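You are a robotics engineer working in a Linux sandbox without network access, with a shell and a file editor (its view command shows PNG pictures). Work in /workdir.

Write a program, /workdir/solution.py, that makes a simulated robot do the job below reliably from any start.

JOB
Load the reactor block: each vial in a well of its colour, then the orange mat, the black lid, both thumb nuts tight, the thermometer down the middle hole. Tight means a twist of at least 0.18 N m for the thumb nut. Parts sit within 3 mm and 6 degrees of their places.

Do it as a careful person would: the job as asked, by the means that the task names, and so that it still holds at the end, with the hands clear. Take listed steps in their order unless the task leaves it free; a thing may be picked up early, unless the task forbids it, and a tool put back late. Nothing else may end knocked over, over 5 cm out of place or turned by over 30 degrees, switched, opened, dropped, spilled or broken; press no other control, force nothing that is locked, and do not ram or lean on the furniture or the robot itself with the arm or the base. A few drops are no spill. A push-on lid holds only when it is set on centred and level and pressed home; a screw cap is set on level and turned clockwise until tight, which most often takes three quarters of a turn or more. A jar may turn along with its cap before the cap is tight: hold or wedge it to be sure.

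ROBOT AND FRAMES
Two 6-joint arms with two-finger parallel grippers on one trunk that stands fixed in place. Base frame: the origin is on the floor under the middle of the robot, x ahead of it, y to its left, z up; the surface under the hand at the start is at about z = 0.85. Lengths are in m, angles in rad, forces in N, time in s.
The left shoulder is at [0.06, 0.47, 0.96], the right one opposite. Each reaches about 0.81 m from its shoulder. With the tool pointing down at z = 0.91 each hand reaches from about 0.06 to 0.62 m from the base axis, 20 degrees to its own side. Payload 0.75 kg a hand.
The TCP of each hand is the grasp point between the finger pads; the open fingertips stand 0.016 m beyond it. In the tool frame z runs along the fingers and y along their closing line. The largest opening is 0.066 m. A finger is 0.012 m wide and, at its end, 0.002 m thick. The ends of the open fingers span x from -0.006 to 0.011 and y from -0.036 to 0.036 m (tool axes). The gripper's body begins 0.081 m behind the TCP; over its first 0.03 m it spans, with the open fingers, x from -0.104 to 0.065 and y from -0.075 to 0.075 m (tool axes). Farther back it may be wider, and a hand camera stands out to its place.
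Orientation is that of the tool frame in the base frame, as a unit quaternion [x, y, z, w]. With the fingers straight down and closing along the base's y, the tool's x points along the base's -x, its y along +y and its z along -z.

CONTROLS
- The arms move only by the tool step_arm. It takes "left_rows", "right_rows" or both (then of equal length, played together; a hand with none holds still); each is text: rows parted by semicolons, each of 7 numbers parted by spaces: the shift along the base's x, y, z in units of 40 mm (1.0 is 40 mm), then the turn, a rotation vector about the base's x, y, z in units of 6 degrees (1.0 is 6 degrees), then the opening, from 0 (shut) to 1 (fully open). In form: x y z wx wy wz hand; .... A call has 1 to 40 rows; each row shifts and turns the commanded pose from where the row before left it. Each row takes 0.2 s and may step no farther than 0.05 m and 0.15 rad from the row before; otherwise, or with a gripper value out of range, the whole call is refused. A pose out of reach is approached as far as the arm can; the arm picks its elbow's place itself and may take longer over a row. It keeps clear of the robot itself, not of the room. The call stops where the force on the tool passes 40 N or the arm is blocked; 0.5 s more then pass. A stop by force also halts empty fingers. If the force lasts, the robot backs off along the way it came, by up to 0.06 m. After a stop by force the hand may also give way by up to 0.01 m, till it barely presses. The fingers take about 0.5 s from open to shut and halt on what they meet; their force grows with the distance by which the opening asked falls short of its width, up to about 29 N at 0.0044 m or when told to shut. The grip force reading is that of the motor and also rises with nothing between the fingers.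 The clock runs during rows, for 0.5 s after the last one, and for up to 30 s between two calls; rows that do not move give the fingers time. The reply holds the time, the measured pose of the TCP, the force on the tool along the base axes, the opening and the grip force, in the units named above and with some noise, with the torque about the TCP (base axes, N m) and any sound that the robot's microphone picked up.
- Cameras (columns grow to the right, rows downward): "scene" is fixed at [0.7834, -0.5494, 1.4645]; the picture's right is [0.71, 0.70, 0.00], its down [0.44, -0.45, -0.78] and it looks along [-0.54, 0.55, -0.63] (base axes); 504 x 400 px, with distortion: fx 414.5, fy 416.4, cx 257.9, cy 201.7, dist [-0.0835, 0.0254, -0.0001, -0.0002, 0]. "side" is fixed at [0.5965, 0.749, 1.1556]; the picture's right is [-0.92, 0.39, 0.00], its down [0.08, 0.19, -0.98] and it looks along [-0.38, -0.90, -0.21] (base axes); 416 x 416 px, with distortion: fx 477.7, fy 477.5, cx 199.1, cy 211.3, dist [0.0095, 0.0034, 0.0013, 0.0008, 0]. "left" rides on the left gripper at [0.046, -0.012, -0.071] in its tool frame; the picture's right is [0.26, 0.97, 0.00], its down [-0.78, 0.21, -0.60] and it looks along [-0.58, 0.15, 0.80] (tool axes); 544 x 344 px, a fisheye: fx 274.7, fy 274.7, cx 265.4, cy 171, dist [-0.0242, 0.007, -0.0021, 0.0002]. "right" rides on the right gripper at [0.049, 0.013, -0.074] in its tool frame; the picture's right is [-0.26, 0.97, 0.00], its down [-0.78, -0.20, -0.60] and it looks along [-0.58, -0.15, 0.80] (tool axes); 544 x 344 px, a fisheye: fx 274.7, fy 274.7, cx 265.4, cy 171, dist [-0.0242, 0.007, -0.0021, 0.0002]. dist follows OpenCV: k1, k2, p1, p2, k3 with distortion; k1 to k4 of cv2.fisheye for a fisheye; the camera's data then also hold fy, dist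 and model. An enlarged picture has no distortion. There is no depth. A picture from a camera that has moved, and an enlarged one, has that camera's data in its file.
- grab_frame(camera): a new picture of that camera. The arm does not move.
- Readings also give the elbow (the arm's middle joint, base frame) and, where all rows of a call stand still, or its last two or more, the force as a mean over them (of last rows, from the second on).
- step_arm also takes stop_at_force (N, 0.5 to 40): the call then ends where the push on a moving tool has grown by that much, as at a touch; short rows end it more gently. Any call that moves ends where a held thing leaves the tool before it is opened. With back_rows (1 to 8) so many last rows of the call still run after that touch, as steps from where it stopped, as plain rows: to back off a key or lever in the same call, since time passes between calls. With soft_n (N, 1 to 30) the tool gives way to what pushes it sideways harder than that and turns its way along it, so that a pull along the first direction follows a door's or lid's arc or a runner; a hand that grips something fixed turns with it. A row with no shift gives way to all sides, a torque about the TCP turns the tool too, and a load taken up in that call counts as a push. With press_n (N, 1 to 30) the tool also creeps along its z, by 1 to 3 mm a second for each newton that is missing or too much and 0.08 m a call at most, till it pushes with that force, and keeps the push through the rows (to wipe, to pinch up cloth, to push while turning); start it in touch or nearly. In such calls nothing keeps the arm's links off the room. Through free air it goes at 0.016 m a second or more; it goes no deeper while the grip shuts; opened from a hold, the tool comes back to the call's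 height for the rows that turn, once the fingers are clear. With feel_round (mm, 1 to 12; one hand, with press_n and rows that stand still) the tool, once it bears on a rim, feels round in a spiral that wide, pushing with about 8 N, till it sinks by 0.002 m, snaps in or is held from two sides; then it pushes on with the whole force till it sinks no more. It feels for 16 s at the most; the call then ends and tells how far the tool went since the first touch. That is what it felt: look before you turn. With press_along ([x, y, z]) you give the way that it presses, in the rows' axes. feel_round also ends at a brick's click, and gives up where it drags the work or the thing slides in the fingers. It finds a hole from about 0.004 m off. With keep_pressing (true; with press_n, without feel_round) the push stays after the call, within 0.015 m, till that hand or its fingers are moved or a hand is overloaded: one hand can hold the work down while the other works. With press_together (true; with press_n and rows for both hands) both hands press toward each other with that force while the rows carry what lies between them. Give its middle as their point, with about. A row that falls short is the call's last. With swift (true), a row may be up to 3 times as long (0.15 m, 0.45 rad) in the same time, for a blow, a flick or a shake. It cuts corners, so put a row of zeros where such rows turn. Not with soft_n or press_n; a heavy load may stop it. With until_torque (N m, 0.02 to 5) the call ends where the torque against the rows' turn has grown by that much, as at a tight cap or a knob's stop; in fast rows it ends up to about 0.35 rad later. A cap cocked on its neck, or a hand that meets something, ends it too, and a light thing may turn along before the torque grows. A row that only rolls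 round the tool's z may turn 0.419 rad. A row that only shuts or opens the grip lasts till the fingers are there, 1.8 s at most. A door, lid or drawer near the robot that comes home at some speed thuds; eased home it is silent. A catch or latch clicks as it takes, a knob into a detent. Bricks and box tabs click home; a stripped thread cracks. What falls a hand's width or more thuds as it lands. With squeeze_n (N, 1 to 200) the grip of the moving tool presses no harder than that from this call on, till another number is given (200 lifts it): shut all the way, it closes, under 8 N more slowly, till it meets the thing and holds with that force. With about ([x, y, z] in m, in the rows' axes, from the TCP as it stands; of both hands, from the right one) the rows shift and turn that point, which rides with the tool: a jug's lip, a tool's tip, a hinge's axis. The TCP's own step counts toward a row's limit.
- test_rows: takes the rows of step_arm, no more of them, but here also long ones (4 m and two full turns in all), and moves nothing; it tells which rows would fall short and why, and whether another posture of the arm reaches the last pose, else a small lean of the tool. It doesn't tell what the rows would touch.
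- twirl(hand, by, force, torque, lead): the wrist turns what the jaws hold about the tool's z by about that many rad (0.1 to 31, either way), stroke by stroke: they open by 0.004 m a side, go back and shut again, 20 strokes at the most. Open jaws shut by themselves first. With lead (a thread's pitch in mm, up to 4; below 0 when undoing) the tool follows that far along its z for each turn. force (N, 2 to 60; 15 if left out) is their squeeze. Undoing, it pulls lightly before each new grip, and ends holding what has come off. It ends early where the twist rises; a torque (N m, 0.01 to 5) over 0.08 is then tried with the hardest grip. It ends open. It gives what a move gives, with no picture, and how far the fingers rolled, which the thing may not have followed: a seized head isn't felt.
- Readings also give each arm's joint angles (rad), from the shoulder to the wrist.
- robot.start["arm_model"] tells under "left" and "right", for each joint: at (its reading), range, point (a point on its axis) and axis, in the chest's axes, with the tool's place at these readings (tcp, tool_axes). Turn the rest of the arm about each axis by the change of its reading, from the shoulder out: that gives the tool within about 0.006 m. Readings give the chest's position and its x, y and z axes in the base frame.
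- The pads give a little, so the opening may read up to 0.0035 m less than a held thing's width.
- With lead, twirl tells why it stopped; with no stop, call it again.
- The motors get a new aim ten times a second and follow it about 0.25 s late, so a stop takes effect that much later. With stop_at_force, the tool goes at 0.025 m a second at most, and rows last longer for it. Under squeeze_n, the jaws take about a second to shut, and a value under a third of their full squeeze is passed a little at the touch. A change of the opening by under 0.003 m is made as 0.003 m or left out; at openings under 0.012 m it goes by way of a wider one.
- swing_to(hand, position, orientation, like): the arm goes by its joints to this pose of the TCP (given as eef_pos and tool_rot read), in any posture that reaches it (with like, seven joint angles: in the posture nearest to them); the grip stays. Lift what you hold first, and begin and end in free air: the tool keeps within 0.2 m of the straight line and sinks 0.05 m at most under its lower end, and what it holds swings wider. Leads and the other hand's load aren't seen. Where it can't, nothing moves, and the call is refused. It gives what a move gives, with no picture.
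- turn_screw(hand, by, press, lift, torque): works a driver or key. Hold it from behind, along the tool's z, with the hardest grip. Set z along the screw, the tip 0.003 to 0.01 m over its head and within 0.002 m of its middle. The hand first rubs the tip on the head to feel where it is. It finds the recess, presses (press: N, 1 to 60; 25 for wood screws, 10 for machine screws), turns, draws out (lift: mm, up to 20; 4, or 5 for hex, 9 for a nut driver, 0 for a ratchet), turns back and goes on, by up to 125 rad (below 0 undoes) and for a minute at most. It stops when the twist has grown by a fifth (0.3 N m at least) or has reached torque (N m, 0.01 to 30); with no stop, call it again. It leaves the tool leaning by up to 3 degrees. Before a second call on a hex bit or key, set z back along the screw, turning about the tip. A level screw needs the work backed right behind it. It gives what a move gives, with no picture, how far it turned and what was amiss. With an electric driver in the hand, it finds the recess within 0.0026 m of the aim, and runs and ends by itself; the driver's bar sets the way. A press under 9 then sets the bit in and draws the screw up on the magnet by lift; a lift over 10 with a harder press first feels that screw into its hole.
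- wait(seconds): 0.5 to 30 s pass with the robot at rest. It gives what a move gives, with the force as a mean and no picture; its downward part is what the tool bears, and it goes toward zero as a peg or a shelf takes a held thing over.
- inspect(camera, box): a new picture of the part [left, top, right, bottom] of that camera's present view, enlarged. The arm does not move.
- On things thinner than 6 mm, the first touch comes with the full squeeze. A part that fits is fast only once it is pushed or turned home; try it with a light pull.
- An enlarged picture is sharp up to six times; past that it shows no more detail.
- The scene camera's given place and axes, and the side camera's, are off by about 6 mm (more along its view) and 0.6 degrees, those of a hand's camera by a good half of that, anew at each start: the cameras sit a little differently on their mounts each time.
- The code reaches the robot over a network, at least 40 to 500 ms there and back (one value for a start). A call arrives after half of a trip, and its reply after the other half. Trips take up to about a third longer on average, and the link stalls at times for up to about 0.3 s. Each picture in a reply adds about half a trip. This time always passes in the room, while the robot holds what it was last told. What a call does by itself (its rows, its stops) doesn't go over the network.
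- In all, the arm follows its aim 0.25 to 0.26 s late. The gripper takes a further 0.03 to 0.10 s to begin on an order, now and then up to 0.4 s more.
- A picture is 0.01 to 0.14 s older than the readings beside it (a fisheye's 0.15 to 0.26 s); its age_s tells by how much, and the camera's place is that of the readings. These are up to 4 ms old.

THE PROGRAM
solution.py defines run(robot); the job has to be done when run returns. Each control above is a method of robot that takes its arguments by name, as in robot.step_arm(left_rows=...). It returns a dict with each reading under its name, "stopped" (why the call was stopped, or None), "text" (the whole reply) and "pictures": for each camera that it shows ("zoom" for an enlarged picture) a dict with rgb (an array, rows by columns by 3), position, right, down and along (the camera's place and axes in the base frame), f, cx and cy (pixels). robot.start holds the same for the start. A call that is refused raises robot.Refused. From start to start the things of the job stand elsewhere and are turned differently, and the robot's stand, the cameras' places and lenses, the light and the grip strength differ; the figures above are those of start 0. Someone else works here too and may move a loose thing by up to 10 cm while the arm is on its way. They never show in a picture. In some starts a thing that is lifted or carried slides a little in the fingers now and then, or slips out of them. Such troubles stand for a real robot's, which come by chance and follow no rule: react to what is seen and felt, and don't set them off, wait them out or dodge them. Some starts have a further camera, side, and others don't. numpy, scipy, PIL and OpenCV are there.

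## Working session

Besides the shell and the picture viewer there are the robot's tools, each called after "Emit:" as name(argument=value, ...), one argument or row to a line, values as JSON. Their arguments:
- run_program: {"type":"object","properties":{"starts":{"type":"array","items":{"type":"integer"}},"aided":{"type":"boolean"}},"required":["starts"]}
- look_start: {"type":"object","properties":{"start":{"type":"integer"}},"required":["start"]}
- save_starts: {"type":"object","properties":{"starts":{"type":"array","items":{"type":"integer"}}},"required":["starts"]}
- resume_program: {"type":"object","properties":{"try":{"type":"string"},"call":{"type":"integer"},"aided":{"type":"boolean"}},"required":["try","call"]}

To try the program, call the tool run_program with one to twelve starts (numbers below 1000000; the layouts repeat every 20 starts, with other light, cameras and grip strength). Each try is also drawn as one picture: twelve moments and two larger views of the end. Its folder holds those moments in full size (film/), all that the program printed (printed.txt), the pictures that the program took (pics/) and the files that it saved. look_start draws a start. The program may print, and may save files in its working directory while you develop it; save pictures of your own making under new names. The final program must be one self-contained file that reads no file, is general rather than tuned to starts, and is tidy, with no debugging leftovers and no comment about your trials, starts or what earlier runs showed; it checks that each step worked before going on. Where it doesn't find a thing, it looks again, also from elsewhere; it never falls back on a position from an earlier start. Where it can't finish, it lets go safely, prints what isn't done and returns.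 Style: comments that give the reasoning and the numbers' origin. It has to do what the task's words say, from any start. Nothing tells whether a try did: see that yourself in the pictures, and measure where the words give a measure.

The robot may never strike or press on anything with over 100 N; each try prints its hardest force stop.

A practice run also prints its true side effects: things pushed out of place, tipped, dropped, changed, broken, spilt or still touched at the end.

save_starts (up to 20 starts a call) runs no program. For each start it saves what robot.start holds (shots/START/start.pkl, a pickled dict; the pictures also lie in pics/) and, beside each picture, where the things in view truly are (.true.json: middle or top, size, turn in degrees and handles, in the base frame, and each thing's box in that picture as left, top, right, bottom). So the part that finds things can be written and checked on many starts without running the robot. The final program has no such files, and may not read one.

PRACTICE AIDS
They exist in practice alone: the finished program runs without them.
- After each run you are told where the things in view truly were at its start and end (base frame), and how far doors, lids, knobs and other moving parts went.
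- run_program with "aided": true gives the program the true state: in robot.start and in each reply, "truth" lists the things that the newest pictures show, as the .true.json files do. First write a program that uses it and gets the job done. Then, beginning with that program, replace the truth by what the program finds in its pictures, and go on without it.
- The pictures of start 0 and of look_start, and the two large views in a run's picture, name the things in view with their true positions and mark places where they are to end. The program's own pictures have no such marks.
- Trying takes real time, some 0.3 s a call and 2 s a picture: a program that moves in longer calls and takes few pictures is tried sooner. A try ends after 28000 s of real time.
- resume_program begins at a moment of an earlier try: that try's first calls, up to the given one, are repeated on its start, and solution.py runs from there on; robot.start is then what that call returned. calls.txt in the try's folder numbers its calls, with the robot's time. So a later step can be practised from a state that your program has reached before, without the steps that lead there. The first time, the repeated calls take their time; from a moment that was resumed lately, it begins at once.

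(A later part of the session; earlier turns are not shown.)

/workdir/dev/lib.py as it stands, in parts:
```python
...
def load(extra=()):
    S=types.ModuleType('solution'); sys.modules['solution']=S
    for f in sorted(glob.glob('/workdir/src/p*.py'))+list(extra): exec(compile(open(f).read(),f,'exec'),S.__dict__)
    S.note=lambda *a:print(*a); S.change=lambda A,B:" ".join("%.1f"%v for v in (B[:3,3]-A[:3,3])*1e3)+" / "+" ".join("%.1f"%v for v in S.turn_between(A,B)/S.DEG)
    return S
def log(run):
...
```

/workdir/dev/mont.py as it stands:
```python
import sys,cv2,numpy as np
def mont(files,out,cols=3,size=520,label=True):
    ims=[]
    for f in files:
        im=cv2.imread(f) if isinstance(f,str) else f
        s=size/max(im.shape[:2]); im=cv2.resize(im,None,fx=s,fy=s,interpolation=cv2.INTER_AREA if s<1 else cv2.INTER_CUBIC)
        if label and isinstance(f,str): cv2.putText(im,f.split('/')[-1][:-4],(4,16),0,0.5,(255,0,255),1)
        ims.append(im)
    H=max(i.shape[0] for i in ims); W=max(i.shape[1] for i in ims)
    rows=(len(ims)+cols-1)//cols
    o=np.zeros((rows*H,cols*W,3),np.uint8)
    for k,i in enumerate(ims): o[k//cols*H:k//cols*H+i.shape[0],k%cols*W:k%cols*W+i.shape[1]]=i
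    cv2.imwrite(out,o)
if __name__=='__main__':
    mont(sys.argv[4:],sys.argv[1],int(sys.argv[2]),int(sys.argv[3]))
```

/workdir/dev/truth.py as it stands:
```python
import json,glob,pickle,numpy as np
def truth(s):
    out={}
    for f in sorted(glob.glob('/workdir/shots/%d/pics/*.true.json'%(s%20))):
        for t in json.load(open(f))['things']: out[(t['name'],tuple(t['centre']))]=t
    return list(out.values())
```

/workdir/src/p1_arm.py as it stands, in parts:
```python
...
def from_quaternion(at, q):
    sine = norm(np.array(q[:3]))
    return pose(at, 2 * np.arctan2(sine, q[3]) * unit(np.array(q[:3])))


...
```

```bash
cd /workdir; grep -v " aim \| nudge" runs/022_start46/notes.txt | cut -c1-230 | awk '/push/{n++; if(n%4!=0 && p){last=$0; next}} {if(!/push/ && last){print last; last=""}; print; p=/push/}' | sed 's/(0\.[23][0-9]*, 0\.[13][0-9]*, 0\.858, [-0-9]*, 0),\? \?//g' | head -150
```

```text
587 0 route black lid right to goal cost 5.8 0.2 1.6 lean [10, 10]
594 929 check black lid 0.93 -0.4 0.7 -0.5 / -0.0 0.0 -0.4
598 936 grip black lid 0.058 30.0 0.1 0.9 -0.3 / 0.3 -0.5 0.1
602 940 load black lid 0.9 -0.8 -0.3 -0.0 / 0.1 0.1 0.0 pad [-0.2 -0.1  4.5]
606 944 load black lid 0.9 -0.1 0.0 0.0 / -0.1 0.0 -0.0 pad [-0.1 -0.1  4.5]
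608 945 block 0.83 -1.3 1.0 -0.7 / -0.0 0.0 -0.0
617 960 rim 0 -0.8 0.1 0.8 -0.8 / -0.3 0.3 -0.1
618 962   slide 9 0.1 0.0 0.6 0.1 / 0.1 0.1 0.0
619 963   slide 0 0.8 0.1 0.8 0.8 / 0.2 -0.3 -0.1
625 971 confirm black lid 0.79 0.1 0.1 0.5 / -0.0 0.1 0.0
625 971 CHECKPOINT p12
633 987 close thumb nut 0.93 1 [0.354 0.313 0.862]
633 987 route thumb nut left to goal cost 4.7 0.0 0.7 lean [0, 0]
638 996 check thumb nut 0.71 0.6 -1.4 -1.2 / 0.4 -0.7 -0.0
641 1001 grip thumb nut 0.0257 29.9 0.1 -0.2 0.6 / -0.3 -0.1 -0.3
645 1005 load thumb nut 0.7 0.4 0.9 -1.1 / -1.5 1.4 0.1 pad [-0.5 -0.1  8.5] 0.65 0.7 0.57 0.55
650 1014 load thumb nut 0.87 -0.9 0.3 1.0 / -1.3 -3.5 0.1 pad [-0.4  0.2  9.5]
652 1015 mark 1.0 1.3 0.2 0.1 / -0.0 0.0 -0.0
658 1026 rim 0 0.8 -0.4 0.6 0.8 / 0.8 0.3 0.1
661 1030 deeper 2.9
663 1033 CHECKPOINT p13
663 1033 stroke left 22 0.0
667 1039 gauge 0.74 -0.9 -0.6 1.6 / 0.4 0.2 0.0 925.8 [(0.362, 0.054, 0.932, -109, 0)] [(0.365, -0.035, 0.913, -87, 0)]
670 1044 grip thumb nut 0.0247 29.4 0.4 -1.0 1.5 / -0.1 -0.1 -0.2
671 1049 turned 21 [ 0.13  0.04 -0.01] [ 1.2 -1.  -0.3] 0.3 -0.4 0.8 / -0.5 0.2 -0.1
676 1057 gauge 0.75 -1.3 0.3 -1.1 / 0.3 -0.0 -0.0 924.7 [(0.36, 0.054, 0.931, -53, 0)] [(0.365, -0.035, 0.913, -87, 0)]
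681 1065 grip thumb nut 0.0242 29.7 0.1 -0.3 -0.3 / -0.1 0.6 0.1
682 1070 turned 21 [0.24 0.14 0.04] [-0.9  0.2  0.1] 0.7 0.0 -1.1 / -0.4 0.7 0.2
686 1077 gauge 0.72 -0.1 0.2 -0.6 / 0.3 -0.0 0.0 924.1 [(0.361, 0.055, 0.93, -7, 0)] [(0.365, -0.035, 0.913, -87, 0)]
691 1085 grip thumb nut 0.0242 30.0 0.3 0.5 1.0 / -0.3 0.3 0.1
692 1090 turned 21 [-0.28 -0.28  0.04] [-10.5  14.4  -3.7] -1.1 0.2 0.4 / -0.4 0.7 0.1
696 1097 gauge 0.79 -1.1 0.2 -1.1 / 0.4 0.1 0.0 923.0 [(0.359, 0.055, 0.929, 38, 0)] [(0.364, -0.035, 0.913, -87, 0)]
701 1105 grip thumb nut 0.0242 29.8 0.1 -0.3 -2.0 / 0.6 0.0 0.1
702 1110 turned 21 [-0.09 -0.1   0.04] [-4.8  5.9 -1.5] 0.0 0.4 -2.4 / 0.2 0.2 0.4
707 1118 gauge 0.82 0.1 0.1 -1.4 / 0.5 0.1 0.0 921.6 [(0.36, 0.055, 0.928, 83, 0)] [(0.364, -0.034, 0.913, -87, 0)]
710 1122 grip thumb nut 0.0242 30.1 0.4 -0.6 0.5 / -0.1 0.0 0.1
711 1128 turned 21 [-0.29 -0.29 -0.02] [-9.8 13.7 -4.2] 0.6 0.1 -0.1 / -0.2 0.2 0.4
716 1136 gauge 0.67 -0.4 0.2 -0.6 / 0.3 0.0 0.0 920.9 [(0.359, 0.055, 0.928, 129, 0)] [(0.364, -0.034, 0.913, -87, 0)]
720 1142 grip thumb nut 0.0242 30.1 0.7 -0.1 1.0 / -0.2 0.3 0.1
721 1147 turned 21 [ 0.22  0.11 -0.01] [ 0.5  0.5 -0.5] 0.9 0.5 0.4 / -0.8 0.6 0.4
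725 1154 gauge 0.69 0.4 0.5 -0.9 / 0.3 0.1 -0.0 920.0 [(0.36, 0.055, 0.927, 174, 0)] [(0.364, -0.034, 0.913, -87, 0)]
732 1170 close thumb nut 0.96 1 [0.265 0.118 0.862]
732 1170 route thumb nut right to goal cost 7.2 1.2 2.0 lean [20, 20]
737 1184 check thumb nut 0.71 0.2 0.5 -1.8 / -0.1 -0.5 -0.0
742 1192 grip thumb nut 0.0255 29.9 -0.0 -0.2 -0.9 / -0.4 -0.1 -0.1
746 1195 load thumb nut 0.75 0.5 0.0 -0.8 / -0.9 0.6 0.3 pad [0.1 0.4 7.5]
752 1204 load thumb nut 0.77 -0.2 0.0 0.2 / 0.2 -0.5 -0.1 pad [0.  0.2 7.6]
754 1205 mark 0.84 -0.8 1.4 0.0 / -0.0 0.0 0.0
762 1219 rim 0 -2.3 -0.3 -0.2 -2.3 / -0.8 0.8 0.0
765 1222 deeper 2.7
767 1226 CHECKPOINT p14
767 1226 stroke right 23 0.0
771 1232 gauge 0.81 -0.3 -1.3 1.1 / -0.2 0.2 0.0 925.2 [(0.369, -0.122, 0.932, 24, 0), (0.36, 0.055, 0.927, 174, 0)] [(0.364, -0.034, 0.913, -87, 0)]
774 1237 grip thumb nut 0.0257 29.6 0.0 0.3 0.8 / 0.2 0.1 0.0
775 1242 turned 22 [-0.05 -0.03  0.04] [-1.5 -0.6  0.7] -0.5 0.2 -0.0 / 0.0 -0.4 0.2
780 1251 gauge 0.76 -0.1 0.3 -0.8 / -0.2 0.3 0.0 924.4 [(0.369, -0.122, 0.931, 54, 0), (0.359, 0.055, 0.927, 174, 0)] [(0.364, -0.034, 0.913, -87, 0)]
784 1256 grip thumb nut 0.0242 30.2 -0.1 -0.0 0.2 / 0.3 -0.5 0.1
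785 1262 turned 22 [-0.12  0.17  0.02] [-0.5 -1.4  0.1] -0.5 -0.3 -0.5 / 0.3 -0.6 0.4
789 1269 gauge 0.83 0.1 -0.4 -0.8 / -0.2 0.2 0.0 923.7 [(0.369, -0.123, 0.93, 84, 0), (0.359, 0.055, 0.927, 174, 0)] [(0.364, -0.035, 0.913, -87, 0)]
793 1275 grip thumb nut 0.0255 29.9 -0.6 0.1 -0.6 / -0.2 -0.7 0.5
794 1281 turned 22 [ 0.16 -0.19  0.07] [-2.4 -3.   0.2] -1.6 1.2 -1.0 / -0.2 -0.9 0.8
799 1289 gauge 0.82 -1.3 -0.5 -0.3 / -0.1 -0.0 -0.0 923.3 [(0.367, -0.123, 0.929, 127, 0), (0.359, 0.054, 0.927, 173, 0)] [(0.363, -0.035, 0.913, -87, 0)]
803 1295 grip thumb nut 0.0257 29.8 -0.9 -0.0 1.0 / -0.1 -0.4 -0.0
804 1301 turned 22 [-0.07 -0.04  0.08] [-1.7 -1.4 -0.1] -1.1 0.7 0.3 / -0.2 -0.7 0.4
808 1308 gauge 0.79 -0.8 -0.5 -1.2 / -0.2 0.1 0.0 922.2 [(0.367, -0.124, 0.928, 173, 0), (0.359, 0.054, 0.927, 173, 0)] [(0.363, -0.035, 0.913, -88, 0)]
812 1314 grip thumb nut 0.0255 29.7 -0.9 0.0 0.9 / -0.3 -0.7 -0.1
813 1320 turned 22 [ 0.2  -0.19  0.09] [-3.8 -3.5 -0.4] -1.2 0.3 0.3 / -0.2 -1.0 0.1
817 1327 gauge 0.75 -0.6 -0.1 -1.0 / -0.2 0.2 0.0 921.2 [(0.366, -0.124, 0.927, -142, 0), (0.359, 0.054, 0.927, 173, 0)] [(0.362, -0.036, 0.913, -88, 0)]
823 1336 grip thumb nut 0.0252 30.3 1.1 0.5 0.5 / 0.7 0.2 -0.2
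824 1341 turned 22 [-0.08  0.06  0.01] [1.6 2.4 0.3] -0.1 0.4 -0.4 / 0.6 0.3 0.4
829 1350 gauge 0.71 -0.1 -0.0 -1.1 / -0.3 0.3 -0.0 920.0 [(0.366, -0.124, 0.926, -97, 0), (0.359, 0.054, 0.927, 173, 0)] [(0.362, -0.036, 0.913, -88, 0)]
830 1352 CHECKPOINT down
830 1352 stroke right 23 0.0
834 1355 gauge 0.84 -0.1 -0.4 0.2 / -0.2 0.3 -0.0 920.2 [(0.366, -0.124, 0.926, -97, 0), (0.359, 0.054, 0.927, 173, 0)] [(0.362, -0.036, 0.913, -88, 0)]
839 1363 grip thumb nut 0.0255 30.1 -1.1 -0.2 0.8 / 0.0 0.1 0.3
840 1364   push 0.117 lag 18 [-0.06  0.05  0.05] [1.4 2.  0.5] 0.0255 [(0.366, -0.124, 0.926, -102, 0), (0.359, 0.054, 0.927, 173, 0)] [(0.362, -0.036, 0.913, -88, 0)]
843 1367   push 0.476 lag 20 [-0.17  0.03  0.05] [-3.3 -3.6  0.6] 0.0242 [(0.366, -0.124, 0.926, -109, 0), (0.359, 0.054, 0.927, 173, 0)] [(0.362, -0.036, 0.913, -88, 0)]
847 1371   push 0.959 lag 17 [ 0.31 -0.33  0.08] [-6.5 -8.2 -0.1] 0.0242 [(0.366, -0.124, 0.926, -136, 0), (0.359, 0.054, 0.927, 172, 0)] [(0.362, -0.036, 0.913, -88, 0)]
851 1375   push 1.436 lag 20 [-0.14  0.01  0.1 ] [-1.6 -0.5  0.5] 0.0242 [(0.365, -0.124, 0.926, -164, 0), (0.359, 0.054, 0.927, 172, 0)] [(0.362, -0.036, 0.913, -88, 0)]
855 1379   push 1.919 lag 17 [ 0.14 -0.01  0.07] [2.7 1.3 0.2] 0.0242 [(0.365, -0.124, 0.926, 169, 0), (0.359, 0.054, 0.927, 172, 0)] [(0.362, -0.036, 0.913, -88, 0)]
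859 1383   push 2.401 lag 15 [ 0.26 -0.31  0.06] [-2.3 -2.6  0.1] 0.0242 [(0.365, -0.124, 0.926, 141, 0), (0.359, 0.053, 0.927, 172, 0)] [(0.361, -0.036, 0.913, -88, 0)]
863 1387   push 2.879 lag 17 [-0.15  0.26 -0.02] [7.  6.4 1.8] 0.0242 [(0.365, -0.124, 0.926, 114, 0), (0.359, 0.053, 0.927, 172, 0)] [(0.361, -0.036, 0.913, -88, 0)]
865 1389   push 3.12 lag 16 [-0.07  0.17  0.  ] [5.1 6.2 1.4] 0.0242 [(0.365, -0.124, 0.926, 100, 0), (0.359, 0.053, 0.927, 172, 0)] [(0.361, -0.036, 0.913, -88, 0)]
868 1391 gauge 0.67 -2.0 0.1 -0.7 / 0.1 -0.5 0.0 919.5 [(0.365, -0.124, 0.926, 100, 0), (0.359, 0.053, 0.927, 172, 0)] [(0.361, -0.036, 0.913, -88, 0)]
869 1393 stroke left 22 0.0
876 1407 gauge 0.86 0.3 -3.3 -0.1 / 0.6 0.3 0.0 920.0 [(0.365, -0.124, 0.926, 100, 0), (0.359, 0.053, 0.927, 172, 0)] [(0.361, -0.036, 0.913, -88, 0)]
880 1413 grip thumb nut 0.0242 29.8 0.1 0.9 0.4 / 0.2 -0.3 -0.3
881 1414   push 0.109 lag -1 [ 0.02 -0.11  0.06] [ 0.4 -1.3 -0.5] 0.0242 [(0.365, -0.125, 0.926, 100, 0), (0.359, 0.053, 0.927, 166, 0)] [(0.361, -0.036, 0.913, -88, 0)]
882 1415   push 0.227 lag 0 [-0.51 -0.04  0.05] [-4.8  7.1 -0.2] 0.0242 [(0.365, -0.125, 0.926, 100, 0), (0.359, 0.053, 0.927, 159, 0)] [(0.361, -0.036, 0.913, -88, 0)]
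886 1419   push 0.712 lag -5 [ 0.14 -0.08  0.02] [0.2 0.7 0.4] 0.0242 [(0.365, -0.125, 0.926, 100, 0), (0.359, 0.053, 0.927, 132, 0)] [(0.361, -0.036, 0.913, -88, 0)]
890 1423   push 1.194 lag -6 [0.21 0.02 0.01] [  6.1 -10.2   4.5] 0.0242 [(0.365, -0.125, 0.926, 100, 0), (0.359, 0.053, 0.927, 104, 0)] [(0.361, -0.036, 0.913, -88, 0)]
894 1427   push 1.665 lag 2 [0.01 0.33 0.09] [ 3.3 -5.6  0.3] 0.0242 [(0.365, -0.124, 0.926, 100, 0), (0.359, 0.053, 0.926, 77, 0)] [(0.361, -0.036, 0.913, -88, 0)]
898 1431   push 2.148 lag 0 [-0.06  0.28  0.08] [ 2.1 -3.2  0.9] 0.0242 [(0.365, -0.124, 0.926, 100, 0), (0.359, 0.053, 0.926, 49, 0)] [(0.361, -0.036, 0.913, -88, 0)]
902 1435   push 2.634 lag -6 [0.05 0.39 0.08] [ 4.6 -7.8  1.8] 0.0242 [(0.365, -0.124, 0.926, 100, 0), (0.359, 0.053, 0.926, 22, 0)] [(0.361, -0.036, 0.913, -88, 0)]
906 1439   push 3.108 lag -1 [-0.26  0.21  0.07] [ 4.6 -5.3  0.4] 0.0242 [(0.365, -0.124, 0.926, 100, 0), (0.359, 0.053, 0.926, -6, 0)] [(0.361, -0.036, 0.913, -88, 0)]
905 1438   push 2.994 lag -6 [-0.29  0.17  0.07] [ 2.9 -4.3 -0.9] 0.0242 [(0.365, -0.124, 0.926, 100, 0), (0.359, 0.053, 0.926, 1, 0)] [(0.361, -0.036, 0.913, -88, 0)]
910 1441 gauge 0.67 0.6 -0.1 -0.8 / -0.3 -0.1 -0.0 919.2 [(0.365, -0.124, 0.926, 100, 0), (0.359, 0.053, 0.926, -6, 0)] [(0.361, -0.036, 0.913, -88, 0)]
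911 1444 stroke right 23 0.0
919 1462 gauge 0.76 0.4 -0.3 0.2 / -0.2 0.2 0.0 919.7 [(0.365, -0.124, 0.926, 100, 0), (0.359, 0.053, 0.926, -6, 0)] [(0.361, -0.036, 0.913, -88, 0)]
922 1467 grip thumb nut 0.0242 29.6 -1.0 -0.2 0.9 / 0.1 0.1 -0.1
923 1468   push 0.113 lag 14 [-0.32  0.27  0.01] [3.3 5.4 1.8] 0.0242 [(0.365, -0.124, 0.926, 93, 0), (0.359, 0.053, 0.926, -6, 0)] [(0.361, -0.036, 0.913, -88, 0)]
926 1471   push 0.472 lag 15 [-0.07  0.04  0.06] [-1.3 -1.3  0.6] 0.0242 [(0.365, -0.124, 0.926, 73, 0), (0.359, 0.053, 0.926, -6, 0)] [(0.361, -0.036, 0.913, -88, 0)]
930 1475   push 0.953 lag 14 [-0.01 -0.03  0.11] [-3.2 -2.9  0.2] 0.0242 [(0.364, -0.124, 0.926, 45, 0), (0.359, 0.053, 0.926, -6, 0)] [(0.361, -0.036, 0.913, -88, 0)]
934 1479   push 1.434 lag 13 [-0.05  0.04  0.07] [ 1.5 -0.1  0.2] 0.0242 [(0.364, -0.124, 0.926, 17, 0), (0.359, 0.053, 0.926, -6, 0)] [(0.362, -0.036, 0.913, -88, 0)]
938 1483   push 1.903 lag 25 [-0.04  0.02  0.13] [ 1.4  1.1 -0.7] 0.0242 [(0.364, -0.125, 0.926, -9, 0), (0.359, 0.053, 0.926, -6, 0)] [(0.361, -0.036, 0.913, -88, 0)]
942 1487   push 2.11 lag 27 [-0.1   0.21  0.13] [3.6 3.6 0.2] 0.0242 [(0.364, -0.125, 0.926, -21, 0), (0.359, 0.053, 0.926, -6, 0)] [(0.361, -0.036, 0.913, -88, 0)]
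946 1491   push 2.232 lag 26 [-0.08  0.18  0.17] [3.6 3.3 0. ] 0.0242 [(0.364, -0.125, 0.926, -28, 0), (0.359, 0.053, 0.926, -6, 0)] [(0.361, -0.036, 0.913, -88, 0)]
950 1494   push 2.346 lag 31 [-0.04  0.21  0.19] [3.  3.1 0.3] 0.0242 [(0.364, -0.125, 0.926, -35, 0), (0.359, 0.053, 0.926, -6, 0)] [(0.361, -0.036, 0.913, -88, 0)]
954 1498   push 2.464 lag 33 [ 0.27 -0.14  0.27] [-1.8 -4.3  0.3] 0.0242 [(0.362, -0.125, 0.926, -41, 0), (0.359, 0.053, 0.926, -6, 0)] [(0.361, -0.036, 0.913, -89, 0)]
958 1502   push 2.591 lag 26 [ 0.13 -0.12  0.3 ] [-2.4 -3.5 -0.1] 0.0242 [(0.362, -0.125, 0.926, -48, 0), (0.359, 0.053, 0.926, -6, 0)] [(0.361, -0.036, 0.913, -89, 0)]
960 1504   push 2.641 lag 36 [ 0.26 -0.16  0.36] [-3.5 -4.3 -0.7] 0.0242 [(0.362, -0.125, 0.926, -51, 0), (0.359, 0.053, 0.926, -6, 0)] [(0.361, -0.036, 0.913, -89, 0)]
963 1506 gauge 0.61 -2.2 0.1 -1.3 / 0.1 -0.4 0.0 918.4 [(0.362, -0.125, 0.926, -51, 0), (0.359, 0.053, 0.926, -6, 0)] [(0.361, -0.036, 0.913, -89, 0)]
964 1508 stroke left 22 0.0
970 1522 gauge 0.89 -0.3 -0.7 1.1 / 0.3 0.1 -0.0 920.3 [(0.362, -0.125, 0.926, -51, 0), (0.359, 0.053, 0.926, -6, 0)] [(0.361, -0.036, 0.913, -89, 0)]
975 1530 grip thumb nut 0.0242 30.2 -0.2 0.2 0.5 / -0.0 -0.2 -0.2
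976 1531   push 0.096 lag 12 [0.3  0.26 0.18] [ 3.9 -6.   0.3] 0.0242 [(0.362, -0.125, 0.926, -51, 0), (0.359, 0.053, 0.926, -12, 0)] [(0.361, -0.036, 0.913, -89, 0)]
977 1532   push 0.13 lag 8 [0.26 0.25 0.14] [ 4.2 -4.1  0.5] 0.0242 [(0.362, -0.125, 0.926, -51, 0), (0.359, 0.053, 0.926, -14, 0)] [(0.361, -0.036, 0.913, -89, 0)]
981 1536   push 0.248 lag 10 [0.22 0.12 0.16] [ 2.2 -5.  -0.1] 0.0242 [(0.362, -0.125, 0.926, -51, 0), (0.359, 0.053, 0.926, -20, 0)] [(0.361, -0.036, 0.913, -89, 0)]
985 1540   push 0.359 lag 19 [0.12 0.17 0.19] [ 2.7 -5.4 -0.6] 0.0242 [(0.362, -0.125, 0.926, -51, 0), (0.359, 0.053, 0.926, -27, 0)] [(0.361, -0.036, 0.913, -89, 0)]
989 1544   push 0.484 lag 13 [0.24 0.16 0.23] [ 3.5 -5.3  0. ] 0.0242 [(0.362, -0.125, 0.926, -51, 0), (0.359, 0.053, 0.926, -34, 0)] [(0.361, -0.036, 0.913, -89, 0)]
993 1547   push 0.597 lag 21 [0.27 0.22 0.22] [ 3.8 -4.8 -0.4] 0.0242 [(0.362, -0.125, 0.926, -51, 0), (0.359, 0.053, 0.926, -40, 0)] [(0.361, -0.036, 0.913, -89, 0)]
997 1551   push 0.716 lag 22 [-0.12 -0.15  0.24] [-3.1  4.1 -0.2] 0.0242 [(0.362, -0.125, 0.926, -51, 0), (0.359, 0.053, 0.926, -47, 0)] [(0.361, -0.036, 0.913, -89, 0)]
1001 1555   push 0.834 lag 24 [0.18 0.03 0.26] [ 3.1 -4.9 -0.6] 0.0242 [(0.362, -0.125, 0.926, -51, 0), (0.359, 0.053, 0.926, -53, 0)] [(0.361, -0.036, 0.913, -89, 0)]
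1004 1558   push 0.919 lag 29 [-0.02 -0.15  0.31] [ 5.3 -7.4  1.5] 0.0242 [(0.362, -0.125, 0.926, -51, 0), (0.359, 0.053, 0.926, -58, 0)] [(0.361, -0.036, 0.913, -89, 0)]
1007 1560 gauge 0.69 -0.4 0.4 -0.5 / 0.2 -0.3 -0.0 919.9 [(0.362, -0.125, 0.926, -51, 0), (0.359, 0.053, 0.926, -58, 0)] [(0.361, -0.036, 0.913, -89, 0)]
1008 1562 stroke right 23 0.0
1014 1579 gauge 0.84 -0.0 -0.3 0.9 / -0.2 0.2 0.0 919.3 [(0.362, -0.125, 0.926, -51, 0), (0.359, 0.053, 0.926, -58, 0)] [(0.361, -0.036, 0.913, -89, 0)]
1018 1585 grip thumb nut 0.0255 30.5 0.5 0.2 -1.4 / 0.0 0.0 -0.5
1019 1586   push 0.103 lag 10 [ 0.15 -0.22  0.03] [ 0.5 -1.1  1.1] 0.0247 [(0.362, -0.125, 0.926, -50, 0), (0.359, 0.053, 0.926, -58, 0)] [(0.361, -0.037, 0.913, -89, 0)]
1023 1590   push 0.28 lag 42 [-0.19  0.26  0.33] [4.8 5.1 1.7] 0.0242 [(0.362, -0.125, 0.926, -51, 0), (0.359, 0.053, 0.926, -58, 0)] [(0.361, -0.037, 0.913, -89, 0)]
1024 1591   push 0.306 lag 46 [-0.19  0.22  0.4 ] [ 2.9  0.4 -0.4] 0.0242 [(0.362, -0.125, 0.926, -52, 0), (0.359, 0.053, 0.926, -58, 0)] [(0.36, -0.037, 0.913, -89, 0)]
1028 1594 gauge 0.71 -1.0 -0.1 -0.8 / 0.1 0.4 0.0 918.5 [(0.362, -0.125, 0.926, -52, 0), (0.359, 0.053, 0.926, -58, 0)] [(0.36, -0.037, 0.913, -89, 0)]
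1029 1596 stroke left 22 0.0
1036 1614 gauge 0.87 0.3 -0.2 0.1 / 0.4 0.2 -0.0 920.0 [(0.362, -0.125, 0.926, -52, 0), (0.359, 0.053, 0.926, -58, 0)] [(0.36, -0.037, 0.913, -89, 0)]
1040 1620 grip thumb nut 0.0244 30.1 -0.1 0.6 0.3 / 0.1 -0.2 -0.2
1041 1621   push 0.089 lag 16 [-0.09 -0.08  0.18] [ 2.1 -2.4  0.1] 0.0242 [(0.362, -0.125, 0.926, -52, 0), (0.359, 0.053, 0.926, -58, 0)] [(0.36, -0.037, 0.913, -89, 0)]
1043 1623   push 0.137 lag 28 [0.32 0.29 0.38] [  7.1 -11.    4.6] 0.0242 [(0.362, -0.125, 0.926, -52, 0), (0.359, 0.053, 0.926, -59, 0)] [(0.36, -0.037, 0.913, -89, 0)]
1042 1622   push 0.113 lag 22 [0.37 0.21 0.28] [  6.7 -10.7   4.6] 0.0242 [(0.362, -0.125, 0.926, -52, 0), (0.359, 0.053, 0.926, -58, 0)] [(0.36, -0.037, 0.913, -89, 0)]
1046 1625 gauge 0.74 -0.0 0.2 -0.6 / 0.4 -0.0 0.0 919.4 [(0.362, -0.125, 0.926, -52, 0), (0.359, 0.053, 0.926, -59, 0)] [(0.36, -0.037, 0.913, -89, 0)]
```

```bash
cd /workdir
python3 - <<'EOF'
import pickle,numpy as np,glob,sys
sys.path.insert(0,'/workdir/dev')
from lib import *
S=load()
for run in ['018_start40','018_start46','018_start58','018_start63','011_start57','010_start20','010_start24','010_start25','010_start33','010_start39','012_start48','013_start60']:
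    L=pickle.load(open('/workdir/runs/%s/log.pkl'%run,'rb')); out=[]
    for h in('left','right'):
        t=[np.array(r[h+'_ft_torque'])@S.from_quaternion([0,0,0],r[h+'_tool_rot'])[:3,2] for n,k,r in L if h+'_rows' in k]
        if t: out.append(np.percentile(np.abs(t),[50,90,99]).round(2))
    print(run,*out)
EOF
```

```text
018_start40 [0.02 0.06 0.06] [0.02 0.05 0.07]
018_start46 [0.03 0.06 0.09] [0.02 0.05 0.08]
018_start58 [0.02 0.06 0.08] [0.02 0.05 0.09]
018_start63 [0.02 0.06 0.08] [0.02 0.05 0.07]
011_start57 [0.02 0.04 0.06] [0.03 0.05 0.07]
010_start20 [0.02 0.07 0.08] [0.03 0.06 0.08]
010_start24 [0.03 0.06 0.07] [0.02 0.06 0.09]
010_start25 [0.02 0.05 0.08] [0.02 0.07 0.1 ]
010_start33 [0.02 0.06 0.08] [0.02 0.05 0.09]
010_start39 [0.02 0.07 0.08] [0.02 0.06 0.08]
012_start48 [0.02 0.04 0.06]
013_start60 [0.03 0.06 0.09]
```

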